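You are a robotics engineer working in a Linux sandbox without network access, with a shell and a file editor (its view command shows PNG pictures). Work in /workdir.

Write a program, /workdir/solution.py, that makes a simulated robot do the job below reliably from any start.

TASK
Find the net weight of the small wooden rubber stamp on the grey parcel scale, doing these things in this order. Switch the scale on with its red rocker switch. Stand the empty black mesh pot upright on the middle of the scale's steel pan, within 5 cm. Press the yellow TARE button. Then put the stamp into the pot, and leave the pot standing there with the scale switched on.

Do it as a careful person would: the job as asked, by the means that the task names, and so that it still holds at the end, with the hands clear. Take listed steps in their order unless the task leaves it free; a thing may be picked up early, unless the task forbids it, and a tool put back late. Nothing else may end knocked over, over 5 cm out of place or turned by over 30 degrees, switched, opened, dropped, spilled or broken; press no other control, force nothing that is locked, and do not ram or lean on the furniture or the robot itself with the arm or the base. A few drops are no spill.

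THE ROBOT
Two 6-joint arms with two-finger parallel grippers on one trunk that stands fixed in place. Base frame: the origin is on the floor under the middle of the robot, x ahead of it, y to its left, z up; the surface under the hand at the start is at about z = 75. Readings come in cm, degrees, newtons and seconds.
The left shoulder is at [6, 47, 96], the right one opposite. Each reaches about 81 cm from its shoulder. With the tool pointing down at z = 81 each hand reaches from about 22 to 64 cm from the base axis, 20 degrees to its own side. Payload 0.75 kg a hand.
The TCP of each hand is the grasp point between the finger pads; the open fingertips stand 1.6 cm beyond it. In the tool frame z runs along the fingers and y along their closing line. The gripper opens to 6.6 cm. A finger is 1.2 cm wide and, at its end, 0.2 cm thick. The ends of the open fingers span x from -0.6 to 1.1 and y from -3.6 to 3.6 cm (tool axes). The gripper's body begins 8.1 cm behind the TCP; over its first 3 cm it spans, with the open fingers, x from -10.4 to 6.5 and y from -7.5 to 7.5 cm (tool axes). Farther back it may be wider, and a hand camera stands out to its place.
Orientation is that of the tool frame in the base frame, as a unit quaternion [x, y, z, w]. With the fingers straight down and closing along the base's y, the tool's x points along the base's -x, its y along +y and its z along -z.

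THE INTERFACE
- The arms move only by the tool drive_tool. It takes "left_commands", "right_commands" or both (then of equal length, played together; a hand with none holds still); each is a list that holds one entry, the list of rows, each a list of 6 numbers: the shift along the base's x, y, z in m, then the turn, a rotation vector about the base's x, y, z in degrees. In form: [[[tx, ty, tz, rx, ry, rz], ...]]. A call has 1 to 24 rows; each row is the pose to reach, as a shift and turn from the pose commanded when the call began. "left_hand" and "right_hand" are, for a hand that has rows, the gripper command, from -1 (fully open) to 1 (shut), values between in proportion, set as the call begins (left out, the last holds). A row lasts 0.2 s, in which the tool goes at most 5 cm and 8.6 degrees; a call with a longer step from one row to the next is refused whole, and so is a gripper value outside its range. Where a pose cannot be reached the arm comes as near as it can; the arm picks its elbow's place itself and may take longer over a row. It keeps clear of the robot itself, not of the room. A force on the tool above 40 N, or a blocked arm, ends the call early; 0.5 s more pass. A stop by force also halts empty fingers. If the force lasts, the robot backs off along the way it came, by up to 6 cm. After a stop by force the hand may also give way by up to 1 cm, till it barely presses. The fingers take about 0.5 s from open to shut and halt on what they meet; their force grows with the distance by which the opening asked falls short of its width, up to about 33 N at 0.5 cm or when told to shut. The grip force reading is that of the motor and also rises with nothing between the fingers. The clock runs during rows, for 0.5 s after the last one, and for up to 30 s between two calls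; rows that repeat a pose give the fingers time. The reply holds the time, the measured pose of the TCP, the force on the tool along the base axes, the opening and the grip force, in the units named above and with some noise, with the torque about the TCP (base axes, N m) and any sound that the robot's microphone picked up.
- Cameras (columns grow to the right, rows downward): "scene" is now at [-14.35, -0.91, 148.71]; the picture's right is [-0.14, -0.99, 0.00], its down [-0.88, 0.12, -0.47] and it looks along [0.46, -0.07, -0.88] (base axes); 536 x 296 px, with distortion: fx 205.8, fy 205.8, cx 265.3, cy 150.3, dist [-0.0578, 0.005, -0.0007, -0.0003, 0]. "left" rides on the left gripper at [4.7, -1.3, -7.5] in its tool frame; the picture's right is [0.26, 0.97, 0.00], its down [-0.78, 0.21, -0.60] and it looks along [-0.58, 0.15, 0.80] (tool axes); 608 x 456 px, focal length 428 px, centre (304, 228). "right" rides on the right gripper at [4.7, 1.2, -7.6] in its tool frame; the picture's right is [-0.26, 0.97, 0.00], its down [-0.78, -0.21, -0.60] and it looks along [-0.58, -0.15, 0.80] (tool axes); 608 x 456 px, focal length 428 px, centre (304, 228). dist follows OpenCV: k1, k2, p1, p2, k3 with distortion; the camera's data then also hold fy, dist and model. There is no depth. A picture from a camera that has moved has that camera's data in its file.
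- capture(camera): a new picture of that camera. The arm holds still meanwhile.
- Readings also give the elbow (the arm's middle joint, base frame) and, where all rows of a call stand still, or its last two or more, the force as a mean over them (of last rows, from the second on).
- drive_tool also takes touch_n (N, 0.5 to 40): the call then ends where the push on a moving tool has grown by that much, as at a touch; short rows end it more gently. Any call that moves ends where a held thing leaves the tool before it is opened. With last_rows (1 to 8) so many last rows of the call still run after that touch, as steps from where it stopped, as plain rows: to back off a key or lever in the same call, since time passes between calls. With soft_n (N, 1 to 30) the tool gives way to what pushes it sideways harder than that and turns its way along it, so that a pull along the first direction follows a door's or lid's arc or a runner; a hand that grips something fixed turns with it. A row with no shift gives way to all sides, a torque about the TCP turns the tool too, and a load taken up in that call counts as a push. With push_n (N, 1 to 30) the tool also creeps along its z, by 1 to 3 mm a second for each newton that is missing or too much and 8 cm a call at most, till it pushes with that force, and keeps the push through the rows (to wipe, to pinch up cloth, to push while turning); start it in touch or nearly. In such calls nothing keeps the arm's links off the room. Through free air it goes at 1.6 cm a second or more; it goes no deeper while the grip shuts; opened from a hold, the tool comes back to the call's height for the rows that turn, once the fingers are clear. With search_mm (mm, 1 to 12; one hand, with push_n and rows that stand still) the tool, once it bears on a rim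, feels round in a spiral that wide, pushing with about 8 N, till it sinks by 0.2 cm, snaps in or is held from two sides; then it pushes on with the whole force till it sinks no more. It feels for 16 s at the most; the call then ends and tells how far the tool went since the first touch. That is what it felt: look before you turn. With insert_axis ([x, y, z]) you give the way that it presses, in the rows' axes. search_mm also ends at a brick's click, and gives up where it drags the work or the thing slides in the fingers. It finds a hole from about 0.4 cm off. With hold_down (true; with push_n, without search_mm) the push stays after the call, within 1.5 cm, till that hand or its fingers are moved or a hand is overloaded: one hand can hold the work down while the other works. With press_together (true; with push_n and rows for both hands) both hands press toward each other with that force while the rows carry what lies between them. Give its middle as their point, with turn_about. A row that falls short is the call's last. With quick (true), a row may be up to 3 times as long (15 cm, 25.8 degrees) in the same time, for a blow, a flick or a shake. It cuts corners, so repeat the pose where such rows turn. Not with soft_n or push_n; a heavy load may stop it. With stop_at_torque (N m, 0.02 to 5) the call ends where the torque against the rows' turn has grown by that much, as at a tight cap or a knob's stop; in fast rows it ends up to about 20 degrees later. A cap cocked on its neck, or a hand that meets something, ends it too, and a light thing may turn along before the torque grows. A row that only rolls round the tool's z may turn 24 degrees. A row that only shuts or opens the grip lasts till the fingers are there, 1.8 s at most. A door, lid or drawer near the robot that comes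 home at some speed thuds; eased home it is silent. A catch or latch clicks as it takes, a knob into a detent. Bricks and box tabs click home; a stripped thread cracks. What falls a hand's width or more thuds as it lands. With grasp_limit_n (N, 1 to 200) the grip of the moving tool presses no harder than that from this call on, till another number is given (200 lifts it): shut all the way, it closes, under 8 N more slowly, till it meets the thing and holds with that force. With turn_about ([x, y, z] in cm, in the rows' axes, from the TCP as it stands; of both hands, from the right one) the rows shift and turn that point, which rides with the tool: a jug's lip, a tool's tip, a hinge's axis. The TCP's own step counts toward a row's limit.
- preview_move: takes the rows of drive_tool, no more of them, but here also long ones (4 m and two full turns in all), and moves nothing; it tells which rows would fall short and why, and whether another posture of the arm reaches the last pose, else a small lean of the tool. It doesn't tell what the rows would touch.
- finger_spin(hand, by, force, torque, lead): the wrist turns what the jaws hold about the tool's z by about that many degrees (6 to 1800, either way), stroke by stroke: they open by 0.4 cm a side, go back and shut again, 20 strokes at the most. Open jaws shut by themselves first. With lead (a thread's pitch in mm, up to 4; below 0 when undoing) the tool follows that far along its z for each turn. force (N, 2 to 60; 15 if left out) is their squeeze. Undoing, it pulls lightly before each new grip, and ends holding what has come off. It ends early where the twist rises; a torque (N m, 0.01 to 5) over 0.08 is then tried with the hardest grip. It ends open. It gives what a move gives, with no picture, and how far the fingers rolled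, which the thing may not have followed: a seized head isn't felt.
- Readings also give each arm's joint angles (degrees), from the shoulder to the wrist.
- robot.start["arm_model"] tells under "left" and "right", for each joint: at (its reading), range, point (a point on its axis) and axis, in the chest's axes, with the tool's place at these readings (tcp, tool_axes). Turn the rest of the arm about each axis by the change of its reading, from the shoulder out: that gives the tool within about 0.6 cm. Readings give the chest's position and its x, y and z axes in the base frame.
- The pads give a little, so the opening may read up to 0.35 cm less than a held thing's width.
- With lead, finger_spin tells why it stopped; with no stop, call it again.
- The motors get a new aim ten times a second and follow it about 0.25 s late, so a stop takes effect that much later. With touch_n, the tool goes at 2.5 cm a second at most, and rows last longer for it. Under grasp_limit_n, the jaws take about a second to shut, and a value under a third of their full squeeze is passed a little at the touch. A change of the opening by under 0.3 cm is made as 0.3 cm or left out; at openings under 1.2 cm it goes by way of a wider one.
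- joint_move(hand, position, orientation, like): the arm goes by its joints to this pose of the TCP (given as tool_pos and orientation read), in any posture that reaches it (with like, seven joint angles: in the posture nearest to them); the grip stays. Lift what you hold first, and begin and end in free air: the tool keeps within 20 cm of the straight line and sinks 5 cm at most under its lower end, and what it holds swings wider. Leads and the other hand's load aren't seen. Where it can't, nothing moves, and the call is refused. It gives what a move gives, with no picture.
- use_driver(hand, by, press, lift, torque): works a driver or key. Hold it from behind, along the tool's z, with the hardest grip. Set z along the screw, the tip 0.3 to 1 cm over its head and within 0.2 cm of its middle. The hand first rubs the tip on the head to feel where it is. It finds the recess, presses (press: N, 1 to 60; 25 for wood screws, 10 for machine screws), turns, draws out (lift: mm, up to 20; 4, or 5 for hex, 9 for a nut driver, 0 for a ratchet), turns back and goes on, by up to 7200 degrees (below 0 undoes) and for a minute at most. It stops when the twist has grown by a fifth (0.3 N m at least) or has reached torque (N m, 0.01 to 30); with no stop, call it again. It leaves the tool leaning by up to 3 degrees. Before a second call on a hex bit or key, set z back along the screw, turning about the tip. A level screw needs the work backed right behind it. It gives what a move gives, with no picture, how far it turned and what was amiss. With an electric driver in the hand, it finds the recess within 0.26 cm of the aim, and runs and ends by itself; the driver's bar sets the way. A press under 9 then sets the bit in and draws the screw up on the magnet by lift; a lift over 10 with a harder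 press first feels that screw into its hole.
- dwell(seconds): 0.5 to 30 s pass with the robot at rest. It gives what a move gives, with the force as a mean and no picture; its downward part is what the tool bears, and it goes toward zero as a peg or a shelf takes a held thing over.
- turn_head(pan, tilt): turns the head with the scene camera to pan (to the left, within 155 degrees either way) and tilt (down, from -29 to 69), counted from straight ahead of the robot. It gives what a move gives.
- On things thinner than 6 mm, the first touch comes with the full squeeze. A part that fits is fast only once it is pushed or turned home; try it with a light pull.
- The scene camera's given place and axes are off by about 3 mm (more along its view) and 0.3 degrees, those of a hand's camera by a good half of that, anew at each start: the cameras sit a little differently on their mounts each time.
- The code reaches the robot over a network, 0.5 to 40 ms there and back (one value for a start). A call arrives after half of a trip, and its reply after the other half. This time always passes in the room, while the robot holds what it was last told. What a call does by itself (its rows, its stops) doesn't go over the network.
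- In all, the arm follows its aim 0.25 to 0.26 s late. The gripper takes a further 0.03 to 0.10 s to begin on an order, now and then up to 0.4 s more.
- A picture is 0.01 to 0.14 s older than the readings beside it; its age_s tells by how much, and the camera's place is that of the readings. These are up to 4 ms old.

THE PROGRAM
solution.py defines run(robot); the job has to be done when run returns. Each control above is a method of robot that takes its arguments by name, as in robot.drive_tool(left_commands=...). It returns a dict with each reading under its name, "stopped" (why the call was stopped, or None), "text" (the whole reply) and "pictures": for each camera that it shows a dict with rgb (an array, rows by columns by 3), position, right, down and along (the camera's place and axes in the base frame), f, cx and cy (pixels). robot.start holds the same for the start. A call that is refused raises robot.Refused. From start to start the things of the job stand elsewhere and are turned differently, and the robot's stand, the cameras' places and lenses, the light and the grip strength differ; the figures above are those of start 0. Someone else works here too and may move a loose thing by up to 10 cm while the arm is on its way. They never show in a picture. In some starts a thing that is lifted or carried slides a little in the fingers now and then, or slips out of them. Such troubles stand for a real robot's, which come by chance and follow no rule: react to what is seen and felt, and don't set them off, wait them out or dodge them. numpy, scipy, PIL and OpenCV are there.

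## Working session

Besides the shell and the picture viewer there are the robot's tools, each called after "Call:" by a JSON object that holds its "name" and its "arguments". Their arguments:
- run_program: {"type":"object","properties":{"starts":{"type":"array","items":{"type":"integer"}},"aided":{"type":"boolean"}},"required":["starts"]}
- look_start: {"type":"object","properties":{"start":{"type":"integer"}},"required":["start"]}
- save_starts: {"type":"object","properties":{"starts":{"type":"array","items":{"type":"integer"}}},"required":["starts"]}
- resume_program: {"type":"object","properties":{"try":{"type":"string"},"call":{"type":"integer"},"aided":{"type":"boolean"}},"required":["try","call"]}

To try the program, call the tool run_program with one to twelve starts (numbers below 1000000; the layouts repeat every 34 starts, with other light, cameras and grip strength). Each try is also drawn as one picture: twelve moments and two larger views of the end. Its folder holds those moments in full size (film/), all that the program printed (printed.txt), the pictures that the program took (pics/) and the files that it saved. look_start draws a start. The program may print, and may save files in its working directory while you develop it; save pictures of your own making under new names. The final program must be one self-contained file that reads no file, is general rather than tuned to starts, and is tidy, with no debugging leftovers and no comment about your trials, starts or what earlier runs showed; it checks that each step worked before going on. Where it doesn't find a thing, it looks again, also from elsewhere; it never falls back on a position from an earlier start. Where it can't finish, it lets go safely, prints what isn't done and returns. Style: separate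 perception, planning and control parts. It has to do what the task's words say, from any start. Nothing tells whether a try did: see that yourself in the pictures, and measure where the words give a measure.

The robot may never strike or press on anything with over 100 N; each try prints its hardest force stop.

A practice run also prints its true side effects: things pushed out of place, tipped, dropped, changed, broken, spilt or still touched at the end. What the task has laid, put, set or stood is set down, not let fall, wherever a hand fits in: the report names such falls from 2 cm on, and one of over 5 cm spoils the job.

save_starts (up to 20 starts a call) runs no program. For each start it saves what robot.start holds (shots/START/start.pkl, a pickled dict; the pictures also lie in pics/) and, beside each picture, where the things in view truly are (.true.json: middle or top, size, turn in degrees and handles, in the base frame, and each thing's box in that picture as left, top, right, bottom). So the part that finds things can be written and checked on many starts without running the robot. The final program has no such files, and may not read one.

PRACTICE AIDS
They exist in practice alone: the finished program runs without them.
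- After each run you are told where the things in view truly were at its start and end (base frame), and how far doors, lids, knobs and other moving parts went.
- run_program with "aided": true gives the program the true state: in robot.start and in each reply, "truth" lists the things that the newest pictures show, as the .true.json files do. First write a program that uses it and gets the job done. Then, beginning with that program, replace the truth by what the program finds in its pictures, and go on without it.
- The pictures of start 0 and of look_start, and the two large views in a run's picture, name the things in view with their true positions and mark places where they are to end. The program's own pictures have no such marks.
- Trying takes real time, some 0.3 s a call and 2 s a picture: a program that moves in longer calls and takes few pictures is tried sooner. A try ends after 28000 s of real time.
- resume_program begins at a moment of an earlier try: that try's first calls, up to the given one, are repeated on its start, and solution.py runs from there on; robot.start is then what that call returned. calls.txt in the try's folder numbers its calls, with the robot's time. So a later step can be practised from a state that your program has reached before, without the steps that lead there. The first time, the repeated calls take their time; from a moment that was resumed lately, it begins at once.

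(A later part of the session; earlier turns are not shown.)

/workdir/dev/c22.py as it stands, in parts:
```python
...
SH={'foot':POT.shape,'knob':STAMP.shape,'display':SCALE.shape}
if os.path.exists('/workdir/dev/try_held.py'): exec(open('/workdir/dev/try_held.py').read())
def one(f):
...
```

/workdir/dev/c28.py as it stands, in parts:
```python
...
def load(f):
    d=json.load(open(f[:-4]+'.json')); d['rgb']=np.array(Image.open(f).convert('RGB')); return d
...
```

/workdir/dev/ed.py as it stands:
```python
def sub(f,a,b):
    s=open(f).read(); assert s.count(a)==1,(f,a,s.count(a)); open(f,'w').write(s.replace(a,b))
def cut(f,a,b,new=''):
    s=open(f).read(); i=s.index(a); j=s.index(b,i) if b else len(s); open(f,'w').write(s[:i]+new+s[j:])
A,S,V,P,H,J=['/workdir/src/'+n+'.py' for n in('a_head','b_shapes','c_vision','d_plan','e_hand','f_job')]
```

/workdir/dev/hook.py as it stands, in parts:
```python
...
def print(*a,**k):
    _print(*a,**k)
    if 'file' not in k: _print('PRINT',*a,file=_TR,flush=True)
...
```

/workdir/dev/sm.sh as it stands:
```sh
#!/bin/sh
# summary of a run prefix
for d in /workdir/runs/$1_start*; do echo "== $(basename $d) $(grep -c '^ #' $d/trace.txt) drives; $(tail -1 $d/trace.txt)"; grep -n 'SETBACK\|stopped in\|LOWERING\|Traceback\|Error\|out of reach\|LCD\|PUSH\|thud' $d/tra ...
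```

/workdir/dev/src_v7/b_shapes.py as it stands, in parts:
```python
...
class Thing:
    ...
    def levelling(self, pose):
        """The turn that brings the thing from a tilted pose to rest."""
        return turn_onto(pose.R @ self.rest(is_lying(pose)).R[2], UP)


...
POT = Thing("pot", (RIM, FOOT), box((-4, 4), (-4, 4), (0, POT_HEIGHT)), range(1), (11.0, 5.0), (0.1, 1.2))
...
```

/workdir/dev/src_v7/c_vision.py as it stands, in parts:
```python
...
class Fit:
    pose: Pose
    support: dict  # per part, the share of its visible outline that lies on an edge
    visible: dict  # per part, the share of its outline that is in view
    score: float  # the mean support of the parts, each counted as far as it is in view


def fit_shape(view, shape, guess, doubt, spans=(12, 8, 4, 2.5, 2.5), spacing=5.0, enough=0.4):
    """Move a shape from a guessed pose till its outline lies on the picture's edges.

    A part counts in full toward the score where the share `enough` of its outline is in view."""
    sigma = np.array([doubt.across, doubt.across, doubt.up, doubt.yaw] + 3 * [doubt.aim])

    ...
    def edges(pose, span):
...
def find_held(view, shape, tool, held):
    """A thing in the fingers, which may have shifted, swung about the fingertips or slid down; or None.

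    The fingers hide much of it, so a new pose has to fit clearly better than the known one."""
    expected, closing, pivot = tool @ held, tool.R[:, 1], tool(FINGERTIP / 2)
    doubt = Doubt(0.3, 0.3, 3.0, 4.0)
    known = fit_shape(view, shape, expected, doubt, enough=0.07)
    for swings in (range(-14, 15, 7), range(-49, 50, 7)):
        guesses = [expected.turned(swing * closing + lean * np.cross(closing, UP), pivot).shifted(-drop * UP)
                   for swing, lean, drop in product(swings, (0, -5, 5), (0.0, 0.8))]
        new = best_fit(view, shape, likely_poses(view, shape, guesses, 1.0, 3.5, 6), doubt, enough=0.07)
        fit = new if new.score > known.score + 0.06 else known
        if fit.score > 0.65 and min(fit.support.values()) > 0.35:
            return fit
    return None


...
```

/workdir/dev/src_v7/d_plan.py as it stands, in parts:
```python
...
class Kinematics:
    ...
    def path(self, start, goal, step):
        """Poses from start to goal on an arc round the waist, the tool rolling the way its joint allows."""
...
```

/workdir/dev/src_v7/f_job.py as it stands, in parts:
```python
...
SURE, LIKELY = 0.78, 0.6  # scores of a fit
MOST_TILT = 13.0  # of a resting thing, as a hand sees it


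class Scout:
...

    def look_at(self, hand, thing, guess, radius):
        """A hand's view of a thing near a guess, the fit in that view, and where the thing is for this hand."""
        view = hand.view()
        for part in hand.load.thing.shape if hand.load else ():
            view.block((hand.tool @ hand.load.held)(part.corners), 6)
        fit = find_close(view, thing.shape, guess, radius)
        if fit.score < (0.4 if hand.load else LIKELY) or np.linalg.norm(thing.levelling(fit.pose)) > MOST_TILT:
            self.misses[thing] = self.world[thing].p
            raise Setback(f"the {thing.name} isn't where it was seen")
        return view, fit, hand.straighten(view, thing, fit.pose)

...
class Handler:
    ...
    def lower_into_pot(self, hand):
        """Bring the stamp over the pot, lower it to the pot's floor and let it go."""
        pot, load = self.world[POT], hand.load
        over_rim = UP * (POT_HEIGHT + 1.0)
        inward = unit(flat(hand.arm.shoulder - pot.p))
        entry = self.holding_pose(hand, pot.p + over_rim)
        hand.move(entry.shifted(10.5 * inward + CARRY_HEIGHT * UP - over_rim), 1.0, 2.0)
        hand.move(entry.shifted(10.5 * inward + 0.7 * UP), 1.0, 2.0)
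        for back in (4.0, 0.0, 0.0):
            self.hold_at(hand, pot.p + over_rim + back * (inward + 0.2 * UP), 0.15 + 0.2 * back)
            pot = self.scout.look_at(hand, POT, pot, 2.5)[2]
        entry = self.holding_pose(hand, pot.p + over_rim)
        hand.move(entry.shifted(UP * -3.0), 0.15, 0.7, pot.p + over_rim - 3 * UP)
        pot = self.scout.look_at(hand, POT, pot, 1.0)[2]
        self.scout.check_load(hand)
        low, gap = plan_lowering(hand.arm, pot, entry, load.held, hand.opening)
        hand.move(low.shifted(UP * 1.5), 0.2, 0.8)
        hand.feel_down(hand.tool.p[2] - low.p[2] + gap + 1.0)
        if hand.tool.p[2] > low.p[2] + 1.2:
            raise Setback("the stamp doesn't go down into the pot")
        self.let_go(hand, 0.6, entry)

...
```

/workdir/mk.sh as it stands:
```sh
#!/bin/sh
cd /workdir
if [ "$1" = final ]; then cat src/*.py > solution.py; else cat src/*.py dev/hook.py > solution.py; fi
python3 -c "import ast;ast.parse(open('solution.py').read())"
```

```bash
cd /workdir && cp -r src dev/src_v7_bak && cat > /tmp/e1.py <<'EOF'
import sys; sys.path.insert(0,'/workdir/dev')
from ed import *
sub(V,'''    score: float  # the mean support of the parts, each counted as far as it is in view

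''','''    score: float  # the mean support of the parts, each counted as far as it is in view

    @property
    def evidence(self):
        """How much of the parts' outlines is seen to lie on edges."""
        return sum(self.support[name] * self.visible[name] for name in self.support)

''')
sub(V,"fit = new if new.score > known.score + 0.06 else known","fit = new if new.score > known.score + 0.1 and new.evidence > known.evidence else known")
sub(J,'''MOST_TILT = 13.0  # of a resting thing, as a hand sees it
''','''MOST_TILT = 13.0  # of a resting thing, as a hand sees it
MOST_NEW_TILT = 7.0  # the same, where the hand has hardly moved since its last look
''')
sub(J,"def look_at(self, hand, thing, guess, radius):","def look_at(self, hand, thing, guess, radius, most_tilt=MOST_TILT):")
sub(J,"np.linalg.norm(thing.levelling(fit.pose)) > MOST_TILT:\n            self.misses","np.linalg.norm(thing.levelling(fit.pose)) > most_tilt:\n            self.misses")
sub(J,"pot = self.scout.look_at(hand, POT, pot, 1.0)[2]","pot = self.scout.look_at(hand, POT, pot, 1.0, MOST_NEW_TILT)[2]")
EOF
python3 /tmp/e1.py && python3 - <<'EOF'
import pickle
res=pickle.load(open('/tmp/c36.pkl','rb'))
# cases whose decision changes
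for r in res:
    old=r[2]>r[1]+.06; new=r[2]>r[1]+.1 and r[4]>r[3]
    if old!=new: print('%s score %.2f>%.2f ev %.2f>%.2f lean %.1f>%.1f true %s shift %.2f diff %.1f'%r)
print(len(res))
EOF
awk 'length>120' src/*.py; ./mk.sh
```

```text
024_start79/fit017_knob score 0.80>0.87 ev 1.03>1.05 lean 0.5>1.7 true 3 shift 0.10 diff 1.5
025_start114/fit008_foot score 0.91>1.00 ev 0.50>0.62 lean 12.6>13.6 true 16 shift 0.30 diff 1.1
025_start118/fit017_knob score 0.76>0.85 ev 1.13>1.25 lean 2.4>2.7 true 3 shift 0.09 diff 1.9
025_start119/fit021_knob score 0.66>0.76 ev 0.77>0.74 lean 2.1>0.5 true 1 shift 0.04 diff 1.6
026_start108/fit008_foot score 0.88>0.97 ev 0.47>0.48 lean 0.5>1.1 true 1 shift 0.53 diff 1.1
026_start148/fit031_knob score 0.86>0.93 ev 0.77>0.78 lean 1.5>1.3 true 4 shift 0.03 diff 0.3
026_start152/fit021_knob score 0.76>0.82 ev 1.06>1.17 lean 0.2>0.7 true 0 shift 0.11 diff 0.7
026_start156/fit021_knob score 0.60>0.69 ev 0.91>1.05 lean 2.0>2.6 true 6 shift 0.16 diff 0.8
026_start157/fit018_knob score 0.70>0.77 ev 0.93>1.02 lean 0.9>1.1 true 3 shift 0.03 diff 0.2
031_start79/fit027_knob score 0.72>0.82 ev 0.98>1.04 lean 0.9>2.3 true 2 shift 0.08 diff 1.5
034_start28/fit007_foot score 0.93>1.00 ev 0.53>0.54 lean 1.5>1.0 true 2 shift 0.02 diff 1.3
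034_start29/fit007_foot score 0.72>0.89 ev 0.52>0.45 lean 5.1>0.9 true 7 shift 0.32 diff 6.0
034_start29/fit019_knob score 0.72>0.79 ev 1.06>1.10 lean 0.2>1.6 true 2 shift 0.04 diff 1.8
039_start58/fit016_knob score 0.80>0.89 ev 1.08>1.18 lean 0.6>0.6 true None shift 0.04 diff 0.1
039_start59/fit019_knob score 0.75>0.82 ev 0.66>0.60 lean 1.8>8.0 true None shift 0.93 diff 6.2
039_start61/fit008_foot score 0.83>0.92 ev 0.29>0.39 lean 0.1>1.9 true None shift 0.35 diff 1.8
039_start66/fit023_knob score 0.72>0.80 ev 0.90>1.02 lean 0.2>0.2 true None shift 0.10 diff 0.4
424
```

```bash
cd /workdir && ./mk.sh final && cp solution.py dev/final_v2.py && wc -l solution.py && python3 -m pyflakes solution.py 2>&1 | head
```

```text
1608 solution.py
python3.13: No module named pyflakes
```

Call:
{"name": "run_program", "arguments": {"starts": [229,210,216,217,219,220,224,227,232,204,205,206]}}

```text
start 229: the program ran to its end; ended at 262 s after 164 calls; force stops 0; side effects: none; picture: runs/040_start229/film.png
truly, at the start (base frame, cm): scale switch middle [40.6, -7.7, 79.5], turned to -8.0 degrees (shut -8.0, open 8.0); pen pot middle [56.8, -36.0, 79.9], turned 113.0 degrees; scale platter top [57.0, 5.0, 80.8], turned -90.0 degrees; tare button middle [40.6, -1.2, 79.5], slid to -0.0 (shut 0.0, open 0.3); rubber stamp middle [52.7, 28.6, 78.7], turned 64.0 degrees; parcel scale middle [54.0, 5.0, 77.9], turned -90.0 degrees
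truly, at the end (base frame, cm): scale switch middle [40.6, -7.7, 79.5], turned to 8.0 degrees (shut -8.0, open 8.0); pen pot middle [53.9, 4.6, 85.7], turned 143.0 degrees; tare button middle [40.6, -1.2, 79.5], slid to -0.0 (shut 0.0, open 0.3); rubber stamp middle [53.8, 4.6, 84.9], turned 64.0 degrees; pen pot top [53.9, 4.6, 81.2], turned 143.0 degrees; marker pen middle [50.0, 50.0, 75.9], turned -90.0 degrees
truly, parts that move: scale switch turns from -8 (shut) to 8 (open) degrees: -8 at the start, -8 to 8 on the way, 8 at the end; tare button slides from 0 (shut) to 3 (open) mm: -0 at the start, -0 to 2.7 on the way, -0 at the end; tape hub turns from 0 (shut) to 360 (open) degrees: 0 at the start, 0 to 0 on the way, 0 at the end; pressure roller turns from 0 (shut) to 360 (open) degrees: 0 at the start, 0 to 0 on the way, 0 at the end
The stamp's net weight is 35 g.

start 210: the program ran to its end; ended at 218 s after 148 calls; force stops 0; side effects: none; picture: runs/040_start210/film.png
truly, at the start (base frame, cm): scale switch middle [37.0, 5.2, 79.6], turned to -8.0 degrees (shut -8.0, open 8.0); pen pot middle [46.5, -29.8, 79.9], turned 177.0 degrees; scale platter top [56.5, -1.9, 81.0], turned -148.0 degrees; tare button middle [42.5, 8.7, 79.6], slid to -0.0 (shut 0.0, open 0.3); rubber stamp middle [40.3, 34.4, 78.7], turned -91.0 degrees; pen pot top [46.5, -29.8, 75.4], turned 177.0 degrees; parcel scale middle [54.9, 0.7, 78.1], turned -148.0 degrees
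truly, at the end (base frame, cm): scale switch middle [37.0, 5.2, 79.6], turned to 8.0 degrees (shut -8.0, open 8.0); pen pot middle [54.5, -1.3, 85.9], turned -180.0 degrees; scale platter top [56.5, -1.9, 81.0], turned -148.0 degrees; tare button middle [42.5, 8.7, 79.6], slid to -0.0 (shut 0.0, open 0.3); rubber stamp middle [54.4, -1.6, 85.1], turned -91.0 degrees; marker pen middle [45.0, 50.0, 75.9], turned -90.0 degrees
truly, parts that move: scale switch turns from -8 (shut) to 8 (open) degrees: -8 at the start, -8 to 8 on the way, 8 at the end; tare button slides from 0 (shut) to 3 (open) mm: -0 at the start, -0 to 3 on the way, -0 at the end; pressure roller turns from 0 (shut) to 360 (open) degrees: 0 at the start, 0 to 0 on the way, 0 at the end; tape hub turns from 0 (shut) to 360 (open) degrees: 0 at the start, 0 to 0 on the way, 0 at the end
The stamp's net weight is 35 g.

start 216: the program ran to its end; ended at 357 s after 199 calls; force stops 0; side effects: none; picture: runs/040_start216/film.png
truly, at the start (base frame, cm): scale switch middle [43.2, 17.7, 79.6], turned to -8.0 degrees (shut -8.0, open 8.0); pen pot middle [56.0, -28.8, 79.9], turned 169.0 degrees; scale platter top [58.3, 3.6, 81.0], turned -171.0 degrees; tare button middle [49.6, 18.8, 79.6], slid to -0.0 (shut 0.0, open 0.3); rubber stamp middle [44.3, 41.5, 78.7], turned 47.0 degrees; pen pot top [56.0, -28.8, 75.4], turned 169.0 degrees; parcel scale middle [57.9, 6.6, 78.1], turned -171.0 degrees
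truly, at the end (base frame, cm): scale switch middle [43.1, 17.7, 79.6], turned to 8.0 degrees (shut -8.0, open 8.0); pen pot middle [56.1, 5.2, 85.8], turned -143.0 degrees; scale platter top [58.3, 3.6, 81.0], turned -171.0 degrees; tare button middle [49.6, 18.8, 79.6], slid to -0.0 (shut 0.0, open 0.3); rubber stamp middle [56.0, 5.1, 85.1], turned -8.0 degrees; pen pot top [56.1, 5.2, 81.3], turned -143.0 degrees; marker pen middle [45.0, 55.0, 75.9], turned -90.0 degrees
truly, parts that move: scale switch turns from -8 (shut) to 8 (open) degrees: -8 at the start, -8 to 8 on the way, 8 at the end; tare button slides from 0 (shut) to 3 (open) mm: -0 at the start, -0 to 2.8 on the way, -0 at the end; pressure roller turns from 0 (shut) to 360 (open) degrees: 0 at the start, 0 to 0 on the way, 0 at the end; tape hub turns from 0 (shut) to 360 (open) degrees: 0 at the start, 0 to 0 on the way, 0 at the end; tape brake turns from 0 (shut) to 7 (open) degrees: -0 at the start, -0 to -0 on the way, -0 at the end
Setback: the pot stands too far from the middle of the pan.
The stamp's net weight is 35 g.

start 217: the program ran to its end; ended at 309 s after 184 calls; force stops 0; side effects: none; picture: runs/040_start217/film.png
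truly, at the start (base frame, cm): scale switch middle [28.5, 1.0, 79.5], turned to -8.0 degrees (shut -8.0, open 8.0); pen pot middle [40.0, -18.7, 79.9], turned 36.0 degrees; scale platter top [43.5, 15.3, 80.8], turned -84.0 degrees; tare button middle [27.8, 7.4, 79.5], slid to -0.0 (shut 0.0, open 0.3); rubber stamp middle [51.7, 44.4, 78.7], turned -11.0 degrees; pen pot top [40.0, -18.7, 75.4], turned 36.0 degrees; parcel scale middle [40.5, 15.0, 77.9], turned -84.0 degrees; sleeve snippet middle [60.8, 33.6, 75.1], turned -90.0 degrees
truly, at the end (base frame, cm): scale switch middle [28.5, 0.9, 79.5], turned to 8.0 degrees (shut -8.0, open 8.0); pen pot middle [42.0, 16.0, 85.7], turned 64.0 degrees; scale platter top [43.5, 15.3, 80.8], turned -84.0 degrees; tare button middle [27.8, 7.4, 79.5], slid to -0.0 (shut 0.0, open 0.3); rubber stamp middle [42.1, 15.9, 84.9], turned -56.0 degrees; pen pot top [42.0, 16.0, 81.2], turned 64.0 degrees; marker pen middle [45.0, 55.0, 75.9], turned -90.0 degrees; parcel scale middle [40.5, 15.0, 77.9], turned -84.0 degrees
truly, parts that move: scale switch turns from -8 (shut) to 8 (open) degrees: -8 at the start, -8 to 8 on the way, 8 at the end; tare button slides from 0 (shut) to 3 (open) mm: -0 at the start, -0 to 2.5 on the way, -0 at the end; pressure roller turns from 0 (shut) to 360 (open) degrees: 0 at the start, 0 to 0 on the way, 0 at the end
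Setback: the pot stands too far from the middle of the pan.
The stamp's net weight is 35 g.

start 219: the program ran to its end; ended at 250 s after 153 calls; force stops 0; side effects: none; picture: runs/040_start219/film.png
truly, at the start (base frame, cm): scale switch middle [45.7, -16.4, 79.8], turned to -8.0 degrees (shut -8.0, open 8.0); pen pot middle [34.4, -32.8, 79.9], turned 84.0 degrees; scale platter top [58.8, -0.3, 81.0], turned -77.0 degrees; tare button middle [44.3, -10.1, 79.7], slid to -0.0 (shut 0.0, open 0.3); rubber stamp middle [42.0, 27.4, 78.7], turned 33.0 degrees; pen pot top [34.4, -32.8, 75.4], turned 84.0 degrees; parcel scale middle [55.9, -1.0, 78.1], turned -77.0 degrees; sleeve snippet middle [60.8, 23.6, 75.1], turned -90.0 degrees
truly, at the end (base frame, cm): scale switch middle [45.7, -16.4, 79.8], turned to 8.0 degrees (shut -8.0, open 8.0); pen pot middle [55.9, 0.4, 85.9], turned 78.0 degrees; scale platter top [58.8, -0.3, 81.0], turned -77.0 degrees; tare button middle [44.3, -10.1, 79.7], slid to -0.0 (shut 0.0, open 0.3); rubber stamp middle [56.0, 0.1, 85.1], turned 44.0 degrees; pen pot top [55.9, 0.4, 81.4], turned 78.0 degrees; marker pen middle [45.0, 45.0, 75.9], turned -90.0 degrees
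truly, parts that move: scale switch turns from -8 (shut) to 8 (open) degrees: -8 at the start, -8 to 8 on the way, 8 at the end; tare button slides from 0 (shut) to 3 (open) mm: -0 at the start, -0 to 2 on the way, -0 at the end; pressure roller turns from 0 (shut) to 360 (open) degrees: 0 at the start, 0 to 0 on the way, 0 at the end; tape hub turns from 0 (shut) to 360 (open) degrees: 0 at the start, 0 to 0 on the way, 0 at the end; tape brake turns from 0 (shut) to 7 (open) degrees: -0 at the start, -0 to -0 on the way, -0 at the end
The stamp's net weight is 35 g.

start 220: the program ran to its end; ended at 293 s after 176 calls; force stops 0; side effects: none; picture: runs/040_start220/film.png
truly, at the start (base frame, cm): scale switch middle [34.6, -12.9, 79.6], turned to -8.0 degrees (shut -8.0, open 8.0); pen pot middle [29.2, -29.1, 79.9], turned -176.0 degrees; scale platter top [52.6, -2.6, 81.0], turned -98.0 degrees; tare button middle [35.5, -6.5, 79.6], slid to -0.0 (shut 0.0, open 0.3); rubber stamp middle [41.6, 28.8, 78.7], turned -82.0 degrees; pen pot top [29.2, -29.1, 75.4], turned -176.0 degrees; parcel scale middle [49.7, -2.2, 78.1], turned -98.0 degrees
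truly, at the end (base frame, cm): scale switch middle [34.6, -12.9, 79.6], turned to 8.0 degrees (shut -8.0, open 8.0); pen pot middle [50.6, -1.5, 85.9], turned -169.0 degrees; scale platter top [52.6, -2.6, 81.0], turned -98.0 degrees; tare button middle [35.5, -6.5, 79.6], slid to -0.0 (shut 0.0, open 0.3); rubber stamp middle [50.8, -1.6, 85.1], turned -76.0 degrees; pen pot top [50.7, -1.5, 81.4], turned -169.0 degrees; marker pen middle [35.0, 50.0, 75.9], turned -90.0 degrees; sleeve offcut middle [53.2, -54.8, 75.0], turned -89.0 degrees; sleeve offcut middle [50.5, -61.0, 75.1], turned -90.0 degrees; sleeve offcut middle [57.1, -49.4, 74.7], turned -90.0 degrees; sleeve offcut middle [60.4, 47.7, 75.6], turned -90.0 degrees; sleeve offcut middle [58.5, -35.9, 74.7], turned -90.0 degrees; sleeve offcut middle [54.9, -59.6, 74.7], turned -90.0 degrees; crumpled tape scrap middle [59.7, 51.8, 75.8], turned -112.0 degrees
truly, parts that move: scale switch turns from -8 (shut) to 8 (open) degrees: -8 at the start, -8 to 8 on the way, 8 at the end; tare button slides from 0 (shut) to 3 (open) mm: -0 at the start, -0 to 3 on the way, -0 at the end; pressure roller turns from 0 (shut) to 360 (open) degrees: 0 at the start, 0 to 0 on the way, 0 at the end; tape hub turns from 0 (shut) to 360 (open) degrees: 0 at the start, 0 to 0 on the way, 0 at the end; tape brake turns from 0 (shut) to 7 (open) degrees: -0 at the start, -0 to -0 on the way, -0 at the end
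Setback: the pot isn't where it was seen.
The stamp's net weight is 35 g.

start 224: the program ran to its end; ended at 267 s after 173 calls; force stops 1, the hardest at 40 N; side effects: none; picture: runs/040_start224/film.png
truly, at the start (base frame, cm): scale switch middle [63.8, 19.2, 79.8], turned to -8.0 degrees (shut -8.0, open 8.0); pen pot middle [46.3, -30.3, 79.9], turned -168.0 degrees; scale platter top [55.0, 0.4, 80.9], turned 117.0 degrees; tare button middle [66.8, 13.4, 79.8], slid to -0.0 (shut 0.0, open 0.3); rubber stamp middle [34.7, 30.9, 78.7], turned 116.0 degrees; pen pot top [46.3, -30.3, 75.4], turned -168.0 degrees; daylight lamp box middle [55.3, 91.0, 86.3], turned -87.0 degrees; marker pen middle [45.0, 50.0, 75.9], turned -90.0 degrees; parcel scale middle [57.7, 1.8, 78.1], turned 117.0 degrees; daylight lamp box middle [55.5, 104.0, 86.3], turned -94.0 degrees; long carton flap middle [65.7, 99.0, 105.2], turned to 120.0 degrees (shut 0.0, open 120.0)
truly, at the end (base frame, cm): scale switch middle [63.8, 19.2, 79.8], turned to 8.0 degrees (shut -8.0, open 8.0); pen pot middle [53.2, 1.0, 85.8], turned -165.0 degrees; scale platter top [55.0, 0.4, 80.9], turned 117.0 degrees; tare button middle [66.8, 13.4, 79.8], slid to -0.0 (shut 0.0, open 0.3); rubber stamp middle [53.1, 0.8, 85.1], turned 127.0 degrees; pen pot top [53.3, 1.0, 81.3], turned -165.0 degrees; marker pen middle [45.0, 50.0, 75.9], turned -90.0 degrees
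truly, parts that move: scale switch turns from -8 (shut) to 8 (open) degrees: -8 at the start, -8 to 8 on the way, 8 at the end; tare button slides from 0 (shut) to 3 (open) mm: -0 at the start, -0 to 2.4 on the way, -0 at the end; long carton flap turns from 0 (shut) to 120 (open) degrees: 120 at the start, 120 to 120 on the way, 120 at the end; pressure roller turns from 0 (shut) to 360 (open) degrees: 0 at the start, 0 to 0 on the way, 0 at the end; tape hub turns from 0 (shut) to 360 (open) degrees: 0 at the start, 0 to 0 on the way, 0 at the end; tape brake turns from 0 (shut) to 7 (open) degrees: -0 at the start, -0 to -0 on the way, -0 at the end
The stamp's net weight is 35 g.

start 227: the program ran to its end; ended at 252 s after 161 calls; force stops 0; side effects: none; picture: runs/040_start227/film.png
truly, at the start (base frame, cm): scale switch middle [63.8, -7.5, 79.8], turned to -8.0 degrees (shut -8.0, open 8.0); pen pot middle [42.1, -31.8, 79.9], turned -14.0 degrees; scale platter top [50.3, 8.3, 81.0], turned 3.0 degrees; tare button middle [57.3, -7.8, 79.8], slid to -0.0 (shut 0.0, open 0.3); rubber stamp middle [44.9, 35.5, 78.7], turned 90.0 degrees; pen pot top [42.1, -31.8, 75.4], turned -14.0 degrees; parcel scale middle [50.5, 5.3, 78.1], turned 3.0 degrees; sleeve snippet middle [50.8, 28.6, 75.1], turned -90.0 degrees
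truly, at the end (base frame, cm): scale switch middle [63.8, -7.5, 79.8], turned to 8.0 degrees (shut -8.0, open 8.0); pen pot middle [47.7, 6.8, 85.8], turned 33.0 degrees; tare button middle [57.3, -7.8, 79.8], slid to -0.0 (shut 0.0, open 0.3); rubber stamp middle [47.7, 7.1, 85.1], turned 81.0 degrees; pen pot top [47.7, 6.8, 81.3], turned 33.0 degrees; marker pen middle [35.0, 50.0, 75.9], turned -90.0 degrees; sleeve offcut middle [53.2, -54.8, 75.0], turned -89.0 degrees; sleeve offcut middle [50.5, -61.0, 75.1], turned -90.0 degrees; sleeve offcut middle [57.1, -49.4, 74.7], turned -90.0 degrees; sleeve offcut middle [58.5, -35.9, 74.7], turned -90.0 degrees; sleeve offcut middle [60.4, 47.7, 75.6], turned -90.0 degrees
truly, parts that move: scale switch turns from -8 (shut) to 8 (open) degrees: -8 at the start, -8 to 8 on the way, 8 at the end; tare button slides from 0 (shut) to 3 (open) mm: -0 at the start, -0 to 3 on the way, -0 at the end; pressure roller turns from 0 (shut) to 360 (open) degrees: 0 at the start, 0 to 0 on the way, 0 at the end; tape hub turns from 0 (shut) to 360 (open) degrees: 0 at the start, 0 to 0 on the way, 0 at the end; tape brake turns from 0 (shut) to 7 (open) degrees: -0 at the start, -0 to -0 on the way, -0 at the end
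The stamp's net weight is 35 g.

start 232: the program ran to its end; ended at 244 s after 153 calls; force stops 0; side effects: none; picture: runs/040_start232/film.png
truly, at the start (base frame, cm): scale switch middle [41.6, -7.2, 79.6], turned to -8.0 degrees (shut -8.0, open 8.0); pen pot middle [44.1, -34.4, 79.9], turned -30.0 degrees; scale platter top [60.5, 1.3, 81.0], turned -103.0 degrees; tare button middle [43.1, -0.9, 79.6], slid to -0.0 (shut 0.0, open 0.3); rubber stamp middle [51.3, 36.4, 78.7], turned 150.0 degrees; parcel scale middle [57.6, 2.0, 78.1], turned -103.0 degrees; sleeve offcut middle [66.3, -30.6, 74.5], turned -90.0 degrees; sleeve offcut middle [68.5, -30.9, 74.7], turned -90.0 degrees; sleeve offcut middle [63.5, -44.6, 74.7], turned -90.0 degrees; sleeve offcut middle [67.1, -44.4, 74.7], turned -90.0 degrees; sleeve offcut middle [63.2, -49.8, 75.0], turned -89.0 degrees
truly, at the end (base frame, cm): scale switch middle [41.6, -7.3, 79.6], turned to 8.0 degrees (shut -8.0, open 8.0); pen pot middle [57.8, 3.3, 85.9], turned -4.0 degrees; tare button middle [43.1, -0.9, 79.6], slid to -0.0 (shut 0.0, open 0.3); rubber stamp middle [58.0, 3.2, 85.1], turned 98.0 degrees; pen pot top [57.8, 3.4, 81.4], turned -4.0 degrees; marker pen middle [45.0, 55.0, 75.9], turned -90.0 degrees
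truly, parts that move: scale switch turns from -8 (shut) to 8 (open) degrees: -8 at the start, -8 to 8 on the way, 8 at the end; tare button slides from 0 (shut) to 3 (open) mm: -0 at the start, -0 to 2.4 on the way, -0 at the end; pressure roller turns from 0 (shut) to 360 (open) degrees: 0 at the start, 0 to 0 on the way, 0 at the end; tape hub turns from 0 (shut) to 360 (open) degrees: 0 at the start, 0 to 0 on the way, 0 at the end; tape brake turns from 0 (shut) to 7 (open) degrees: -0 at the start, -0 to -0 on the way, -0 at the end
The stamp's net weight is 35 g.

start 204: the program ran to its end; ended at 228 s after 150 calls; force stops 0; side effects: none; picture: runs/040_start204/film.png
truly, at the start (base frame, cm): scale switch middle [55.3, 17.5, 79.5], turned to -8.0 degrees (shut -8.0, open 8.0); pen pot middle [48.3, -26.0, 79.9], turned -51.0 degrees; scale platter top [39.9, 3.7, 80.8], turned 94.0 degrees; tare button middle [55.8, 11.1, 79.5], slid to -0.0 (shut 0.0, open 0.3); rubber stamp middle [36.1, 33.5, 78.7], turned -105.0 degrees; pen pot top [48.3, -26.0, 75.4], turned -51.0 degrees; parcel scale middle [42.9, 3.9, 77.9], turned 94.0 degrees
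truly, at the end (base frame, cm): scale switch middle [55.3, 17.6, 79.5], turned to 8.0 degrees (shut -8.0, open 8.0); pen pot middle [40.0, 3.0, 85.7], turned -8.0 degrees; tare button middle [55.8, 11.1, 79.5], slid to -0.0 (shut 0.0, open 0.3); rubber stamp middle [40.1, 2.9, 84.9], turned -111.0 degrees; marker pen middle [45.0, 50.0, 75.9], turned -90.0 degrees
truly, parts that move: scale switch turns from -8 (shut) to 8 (open) degrees: -8 at the start, -8 to 8 on the way, 8 at the end; tare button slides from 0 (shut) to 3 (open) mm: -0 at the start, -0 to 3 on the way, -0 at the end; pressure roller turns from 0 (shut) to 360 (open) degrees: 0 at the start, 0 to 0 on the way, 0 at the end; tape hub turns from 0 (shut) to 360 (open) degrees: 0 at the start, 0 to 0 on the way, 0 at the end; tape brake turns from 0 (shut) to 7 (open) degrees: -0 at the start, -0 to -0 on the way, -0 at the end
The stamp's net weight is 35 g.

start 205: the program ran to its end; ended at 243 s after 155 calls; force stops 0; side effects: none; picture: runs/040_start205/film.png
truly, at the start (base frame, cm): scale switch middle [59.7, -7.6, 79.5], turned to -8.0 degrees (shut -8.0, open 8.0); pen pot middle [34.5, -18.7, 79.9], turned 18.0 degrees; scale platter top [46.5, 8.4, 80.8], turned 2.0 degrees; tare button middle [53.2, -7.8, 79.5], slid to -0.0 (shut 0.0, open 0.3); rubber stamp middle [33.9, 39.4, 78.7], turned 164.0 degrees; pen pot top [34.5, -18.7, 75.4], turned 18.0 degrees; parcel scale middle [46.6, 5.4, 77.9], turned 2.0 degrees
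truly, at the end (base frame, cm): scale switch middle [59.7, -7.6, 79.5], turned to 8.0 degrees (shut -8.0, open 8.0); pen pot middle [45.1, 8.5, 85.7], turned 19.0 degrees; scale platter top [46.5, 8.4, 80.8], turned 2.0 degrees; tare button middle [53.2, -7.8, 79.5], slid to -0.0 (shut 0.0, open 0.3); rubber stamp middle [45.2, 8.4, 84.9], turned 155.0 degrees; marker pen middle [45.0, 50.0, 75.9], turned -90.0 degrees
truly, parts that move: scale switch turns from -8 (shut) to 8 (open) degrees: -8 at the start, -8 to 8 on the way, 8 at the end; tare button slides from 0 (shut) to 3 (open) mm: -0 at the start, -0 to 1.9 on the way, -0 at the end; pressure roller turns from 0 (shut) to 360 (open) degrees: 0 at the start, 0 to 0 on the way, 0 at the end; tape hub turns from 0 (shut) to 360 (open) degrees: 0 at the start, 0 to 0 on the way, 0 at the end; tape brake turns from 0 (shut) to 7 (open) degrees: -0 at the start, -0 to -0 on the way, -0 at the end
The stamp's net weight is 35 g.

start 206: the program ran to its end; ended at 276 s after 154 calls; force stops 0; side effects: none; picture: runs/040_start206/film.png
truly, at the start (base frame, cm): scale switch middle [29.5, 16.9, 79.5], turned to -8.0 degrees (shut -8.0, open 8.0); pen pot middle [40.1, -28.9, 79.9], turned -29.0 degrees; scale platter top [40.5, -0.7, 80.8], turned 174.0 degrees; tare button middle [35.9, 16.2, 79.5], slid to -0.0 (shut 0.0, open 0.3); rubber stamp middle [55.3, 32.8, 78.7], turned 59.0 degrees; pen pot top [40.1, -28.9, 75.4], turned -29.0 degrees; parcel scale middle [40.8, 2.3, 77.9], turned 174.0 degrees; sleeve snippet middle [60.8, 28.6, 75.1], turned -90.0 degrees
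truly, at the end (base frame, cm): scale switch middle [29.4, 16.9, 79.5], turned to 8.0 degrees (shut -8.0, open 8.0); pen pot middle [41.2, 0.8, 85.7], turned -2.0 degrees; scale platter top [40.5, -0.7, 80.8], turned 175.0 degrees; tare button middle [35.9, 16.2, 79.5], slid to -0.0 (shut 0.0, open 0.3); rubber stamp middle [41.4, 0.4, 84.9], turned 20.0 degrees; pen pot top [41.2, 0.8, 81.2], turned -2.0 degrees; marker pen middle [45.0, 50.0, 75.9], turned -90.0 degrees
truly, parts that move: scale switch turns from -8 (shut) to 8 (open) degrees: -8 at the start, -8 to 8 on the way, 8 at the end; tare button slides from 0 (shut) to 3 (open) mm: -0 at the start, -0 to 2.8 on the way, -0 at the end; pressure roller turns from 0 (shut) to 360 (open) degrees: 0 at the start, 0 to 0 on the way, 0 at the end
The stamp's net weight is 35 g.
```

```bash
cd /workdir && ls runs/040_start224 && grep -n -i "stop" runs/040_start224/calls.txt | head; head -5 runs/040_start224/calls.txt; wc -l runs/040_start224/calls.txt
```

```text
calls.txt
film
film.png
pics
printed.txt
solution.py
1 2.9 s drive_tool
2 5.6 s drive_tool
3 6.7 s turn_head
4 6.7 s capture
5 12.7 s drive_tool
173 runs/040_start224/calls.txt
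```

View /workdir/runs/040_start224/film.png

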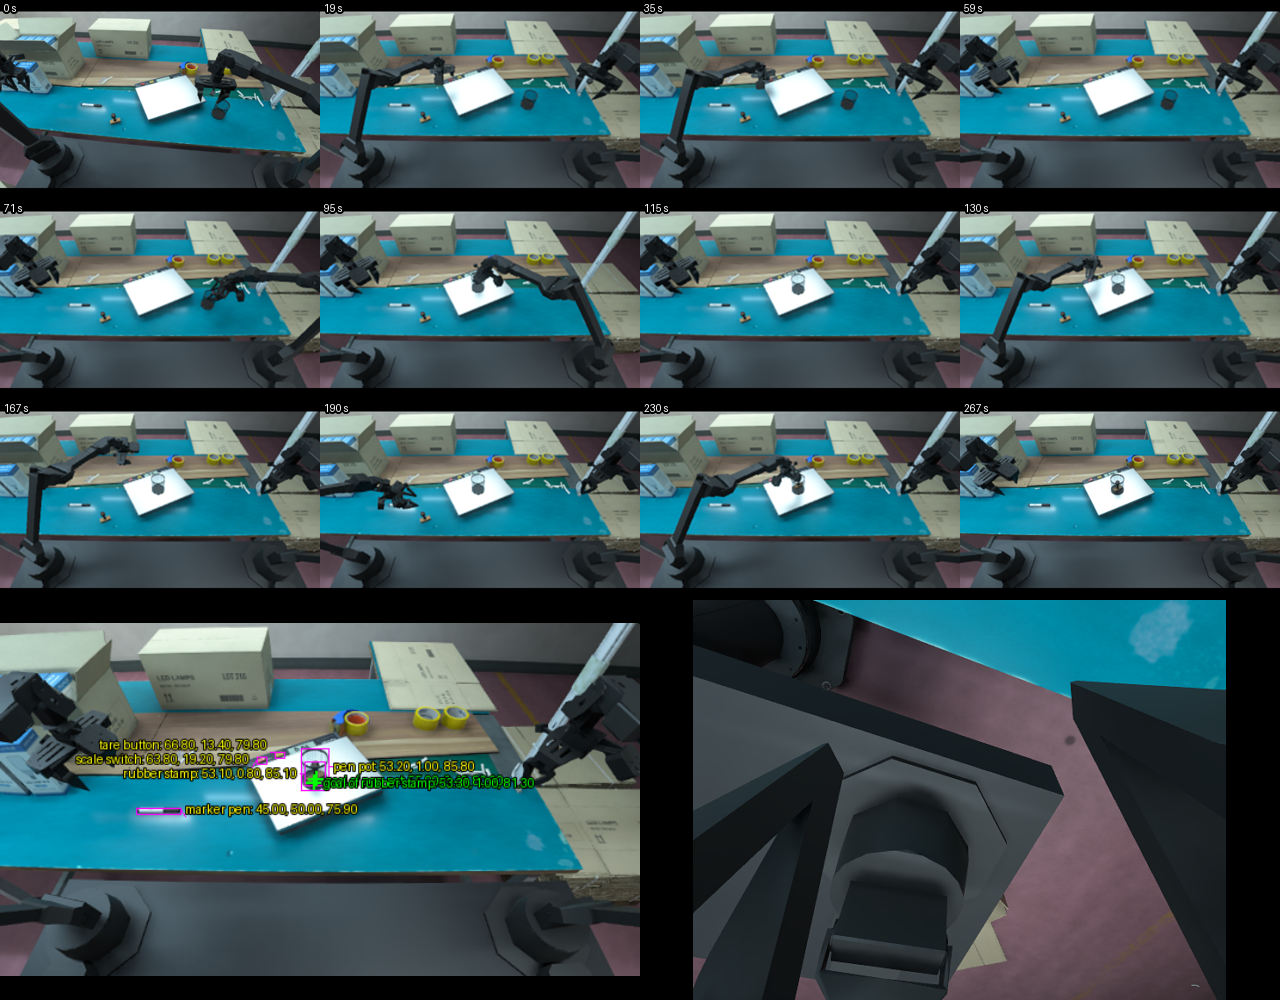

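```bash
cd /workdir && ./mk.sh && echo ok
```

```text
ok
```

Call:
{"name": "run_program", "arguments": {"starts": [224,216,217,220], "aided": true}}

```text
start 224: the program ran to its end; ended at 310 s after 183 calls; force stops 0; side effects: none; picture: runs/041_start224/film.png
truly, at the start (base frame, cm): scale switch middle [63.8, 19.2, 79.8], turned to -8.0 degrees (shut -8.0, open 8.0); pen pot middle [46.3, -30.3, 79.9], turned -168.0 degrees; scale platter top [55.0, 0.4, 80.9], turned 117.0 degrees; tare button middle [66.8, 13.4, 79.8], slid to -0.0 (shut 0.0, open 0.3); rubber stamp middle [34.7, 30.9, 78.7], turned 116.0 degrees; pen pot top [46.3, -30.3, 75.4], turned -168.0 degrees; daylight lamp box middle [55.3, 91.0, 86.3], turned -87.0 degrees; marker pen middle [45.0, 50.0, 75.9], turned -90.0 degrees; parcel scale middle [57.7, 1.8, 78.1], turned 117.0 degrees; daylight lamp box middle [55.5, 104.0, 86.3], turned -94.0 degrees; long carton flap middle [65.7, 99.0, 105.2], turned to 120.0 degrees (shut 0.0, open 120.0)
truly, at the end (base frame, cm): scale switch middle [63.8, 19.2, 79.8], turned to 8.0 degrees (shut -8.0, open 8.0); pen pot middle [52.6, 1.6, 85.8], turned -160.0 degrees; tare button middle [66.8, 13.4, 79.8], slid to -0.0 (shut 0.0, open 0.3); rubber stamp middle [52.4, 1.8, 85.1], turned 128.0 degrees; pen pot top [52.7, 1.6, 81.3], turned -160.0 degrees; marker pen middle [45.0, 50.0, 75.9], turned -90.0 degrees
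truly, parts that move: scale switch turns from -8 (shut) to 8 (open) degrees: -8 at the start, -8 to 8 on the way, 8 at the end; tare button slides from 0 (shut) to 3 (open) mm: -0 at the start, -0 to 1.9 on the way, -0 at the end; long carton flap turns from 0 (shut) to 120 (open) degrees: 120 at the start, 120 to 120 on the way, 120 at the end; pressure roller turns from 0 (shut) to 360 (open) degrees: 0 at the start, 0 to 0 on the way, 0 at the end; tape hub turns from 0 (shut) to 360 (open) degrees: 0 at the start, 0 to 0 on the way, 0 at the end; tape brake turns from 0 (shut) to 7 (open) degrees: -0 at the start, -0 to -0 on the way, -0 at the end
The stamp's net weight is 35 g.

start 216: the program ran to its end; ended at 353 s after 206 calls; force stops 0; side effects: none; picture: runs/041_start216/film.png
truly, at the start (base frame, cm): scale switch middle [43.2, 17.7, 79.6], turned to -8.0 degrees (shut -8.0, open 8.0); pen pot middle [56.0, -28.8, 79.9], turned 169.0 degrees; scale platter top [58.3, 3.6, 81.0], turned -171.0 degrees; tare button middle [49.6, 18.8, 79.6], slid to -0.0 (shut 0.0, open 0.3); rubber stamp middle [44.3, 41.5, 78.7], turned 47.0 degrees; pen pot top [56.0, -28.8, 75.4], turned 169.0 degrees; parcel scale middle [57.9, 6.6, 78.1], turned -171.0 degrees
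truly, at the end (base frame, cm): scale switch middle [43.1, 17.7, 79.6], turned to 8.0 degrees (shut -8.0, open 8.0); pen pot middle [56.4, 5.1, 85.8], turned -139.0 degrees; tare button middle [49.6, 18.8, 79.6], slid to -0.0 (shut 0.0, open 0.3); rubber stamp middle [56.8, 4.9, 85.1], turned 41.0 degrees; pen pot top [56.4, 5.1, 81.3], turned -139.0 degrees; marker pen middle [45.0, 55.0, 75.9], turned -90.0 degrees
truly, parts that move: scale switch turns from -8 (shut) to 8 (open) degrees: -8 at the start, -8 to 8 on the way, 8 at the end; tare button slides from 0 (shut) to 3 (open) mm: -0 at the start, -0 to 3 on the way, -0 at the end; pressure roller turns from 0 (shut) to 360 (open) degrees: 0 at the start, 0 to 0 on the way, 0 at the end; tape hub turns from 0 (shut) to 360 (open) degrees: 0 at the start, 0 to 0 on the way, 0 at the end; tape brake turns from 0 (shut) to 7 (open) degrees: -0 at the start, -0 to -0 on the way, -0 at the end
Setback: the pot stands too far from the middle of the pan.
The stamp's net weight is 35 g.

start 217: the program ran to its end; ended at 278 s after 169 calls; force stops 0; side effects: none; picture: runs/041_start217/film.png
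truly, at the start (base frame, cm): scale switch middle [28.5, 1.0, 79.5], turned to -8.0 degrees (shut -8.0, open 8.0); pen pot middle [40.0, -18.7, 79.9], turned 36.0 degrees; scale platter top [43.5, 15.3, 80.8], turned -84.0 degrees; tare button middle [27.8, 7.4, 79.5], slid to -0.0 (shut 0.0, open 0.3); rubber stamp middle [51.7, 44.4, 78.7], turned -11.0 degrees; pen pot top [40.0, -18.7, 75.4], turned 36.0 degrees; parcel scale middle [40.5, 15.0, 77.9], turned -84.0 degrees; sleeve snippet middle [60.8, 33.6, 75.1], turned -90.0 degrees
truly, at the end (base frame, cm): scale switch middle [28.5, 0.9, 79.5], turned to 8.0 degrees (shut -8.0, open 8.0); pen pot middle [41.8, 12.7, 85.7], turned 45.0 degrees; tare button middle [27.8, 7.4, 79.5], slid to -0.0 (shut 0.0, open 0.3); rubber stamp middle [41.7, 12.8, 84.9], turned -55.0 degrees; pen pot top [41.8, 12.7, 81.2], turned 45.0 degrees; marker pen middle [45.0, 55.0, 75.9], turned -90.0 degrees; parcel scale middle [40.5, 15.0, 77.9], turned -84.0 degrees
truly, parts that move: scale switch turns from -8 (shut) to 8 (open) degrees: -8 at the start, -8 to 8 on the way, 8 at the end; tare button slides from 0 (shut) to 3 (open) mm: -0 at the start, -0 to 2.5 on the way, -0 at the end
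The stamp's net weight is 35 g.

start 220: the program ran to its end; ended at 278 s after 164 calls; force stops 0; side effects: none; picture: runs/041_start220/film.png
truly, at the start (base frame, cm): scale switch middle [34.6, -12.9, 79.6], turned to -8.0 degrees (shut -8.0, open 8.0); pen pot middle [29.2, -29.1, 79.9], turned -176.0 degrees; scale platter top [52.6, -2.6, 81.0], turned -98.0 degrees; tare button middle [35.5, -6.5, 79.6], slid to -0.0 (shut 0.0, open 0.3); rubber stamp middle [41.6, 28.8, 78.7], turned -82.0 degrees; pen pot top [29.2, -29.1, 75.4], turned -176.0 degrees; parcel scale middle [49.7, -2.2, 78.1], turned -98.0 degrees
truly, at the end (base frame, cm): scale switch middle [34.6, -12.9, 79.6], turned to 8.0 degrees (shut -8.0, open 8.0); pen pot middle [50.3, -0.8, 85.9], turned 169.0 degrees; tare button middle [35.5, -6.5, 79.6], slid to -0.0 (shut 0.0, open 0.3); rubber stamp middle [50.1, -0.7, 85.1], turned -75.0 degrees; marker pen middle [35.0, 50.0, 75.9], turned -90.0 degrees; sleeve offcut middle [53.2, -54.8, 75.0], turned -89.0 degrees; sleeve offcut middle [50.5, -61.0, 75.1], turned -90.0 degrees; sleeve offcut middle [57.1, -49.4, 74.7], turned -90.0 degrees; sleeve offcut middle [58.5, -35.9, 74.7], turned -90.0 degrees; sleeve offcut middle [60.4, 47.7, 75.6], turned -90.0 degrees; sleeve offcut middle [54.9, -59.6, 74.7], turned -90.0 degrees; crumpled tape scrap middle [59.7, 51.8, 75.8], turned -112.0 degrees
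truly, parts that move: scale switch turns from -8 (shut) to 8 (open) degrees: -8 at the start, -8 to 8 on the way, 8 at the end; tare button slides from 0 (shut) to 3 (open) mm: -0 at the start, -0 to 3 on the way, -0 at the end; pressure roller turns from 0 (shut) to 360 (open) degrees: 0 at the start, 0 to 0 on the way, 0 at the end; tape hub turns from 0 (shut) to 360 (open) degrees: 0 at the start, 0 to 0 on the way, 0 at the end; tape brake turns from 0 (shut) to 7 (open) degrees: -0 at the start, -0 to -0 on the way, -0 at the end
The stamp's net weight is 35 g.
```

```bash
cd /workdir && dev/sm.sh 041; cmp solution.py dev/final_v2.py | head -1; grep -n "LOCATED pot\|HELD\|SETBACK" runs/041_start216/trace.txt | cut -c1-170 | head -40
```

```text
== 041_start216 150 drives; cpu 80
42:PUSH True|50:LCD '0' shown 1.00|116:SETBACK the pot stands too far from the middle of the pan|186:PUSH True|194:LCD '0' shown 1.00|242:LOWERING gap 2.2 lean 1 tilt 31->31 z 90.88|273:LCD '35' shown 1.00|
== 041_start217 134 drives; cpu 38
39:PUSH True|47:LCD '0' shown 1.00|125:PUSH True|133:LCD '0' shown 1.00|189:LOWERING gap 0.0 lean 8 tilt 12->4 z 88.86|210:LCD '35' shown 1.00|
== 041_start220 123 drives; cpu 54
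43:PUSH True|51:LCD '0' shown 1.00|130:PUSH True|138:LCD '0' shown 1.00|184:LOWERING gap 1.5 lean 6 tilt 36->30 z 89.80|209:LCD '35' shown 1.00|
== 041_start224 141 drives; cpu 55
33:PUSH True|43:LCD '0' shown 1.00|140:PUSH True|151:LCD '0' shown 1.00|208:LOWERING gap 0.9 lean 19 tilt 38->32 z 89.99|233:LCD '35' shown 1.00|
18:LOCATED pot [ 55.83 -29.24  75.75] lean 0 yaw -2 true [56.0, -28.8, 79.9] 0 169.0
71:LOCATED pot [ 55.84 -29.27  75.71] lean 0 yaw -3 true [56.0, -28.8, 79.9] 0 169.0
94:   HELD [-4.14  3.82  8.04] moved [ 0.32 -0.21  0.15] turned [-1.4   0.05 -0.25]
97:   HELD [-3.99  3.96  8.04] moved [0.16 0.14 0.  ] turned [-1.14  1.23 -0.02]
100:   HELD [-3.97  3.99  8.06] moved [0.01 0.03 0.02] turned [ 0.23  0.08 -0.46]
115:LOCATED pot [54.94  6.27 80.8 ] lean 0 yaw 0 true [54.7, 6.0, 85.8] 1 -149.0
116:SETBACK the pot stands too far from the middle of the pan
120:LOCATED pot [54.96  6.27 80.8 ] lean 0 yaw 0 true [54.7, 6.0, 85.8] 1 -149.0
139:   HELD [-4.16  3.98  8.44] moved [0.35 0.25 0.62] turned [-0.15  1.98 -2.  ]
142:   HELD [-4.01  3.99  8.78] moved [0.15 0.01 0.34] turned [0.43 1.41 0.06]
145:   HELD [-4.05  4.06  8.84] moved [-0.03  0.08  0.06] turned [-0.21 -0.13 -0.4 ]
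165:LOCATED pot [56.76  5.32 80.8 ] lean 0 yaw 0 true [56.5, 5.0, 85.9] 1 -138.0
168:LOCATED pot [56.73  5.3  80.8 ] lean 0 yaw 0 true [56.5, 5.0, 85.9] 1 -138.0
199:LOCATED pot [56.73  5.29 80.8 ] lean 0 yaw 0 true [56.5, 5.0, 85.9] 1 -138.0
220:   HELD [-3.11  0.28  6.2 ] moved [-0.05  0.35  0.13] turned [-1.95 -0.25 -1.17]
225:   HELD [-2.75  0.19  5.82] moved [ 0.35 -0.09 -0.38] turned [-0.12  1.8   0.09]
230:   HELD [-2.75  0.19  5.82] moved [0. 0. 0.] turned [0. 0. 0.]
234:   HELD [-2.75  0.19  5.82] moved [0. 0. 0.] turned [0. 0. 0.]
241:   HELD [-2.91  0.24  6.01] moved [-0.16  0.04  0.19] turned [-0.09 -0.77 -0.21]
278:LOCATED pot [56.58  5.32 80.8 ] lean 0 yaw 0 true [56.4, 5.1, 85.8] 1 -139.0cmp: EOF on ‘dev/final_v2.py’ after byte 74652, line 1608
```

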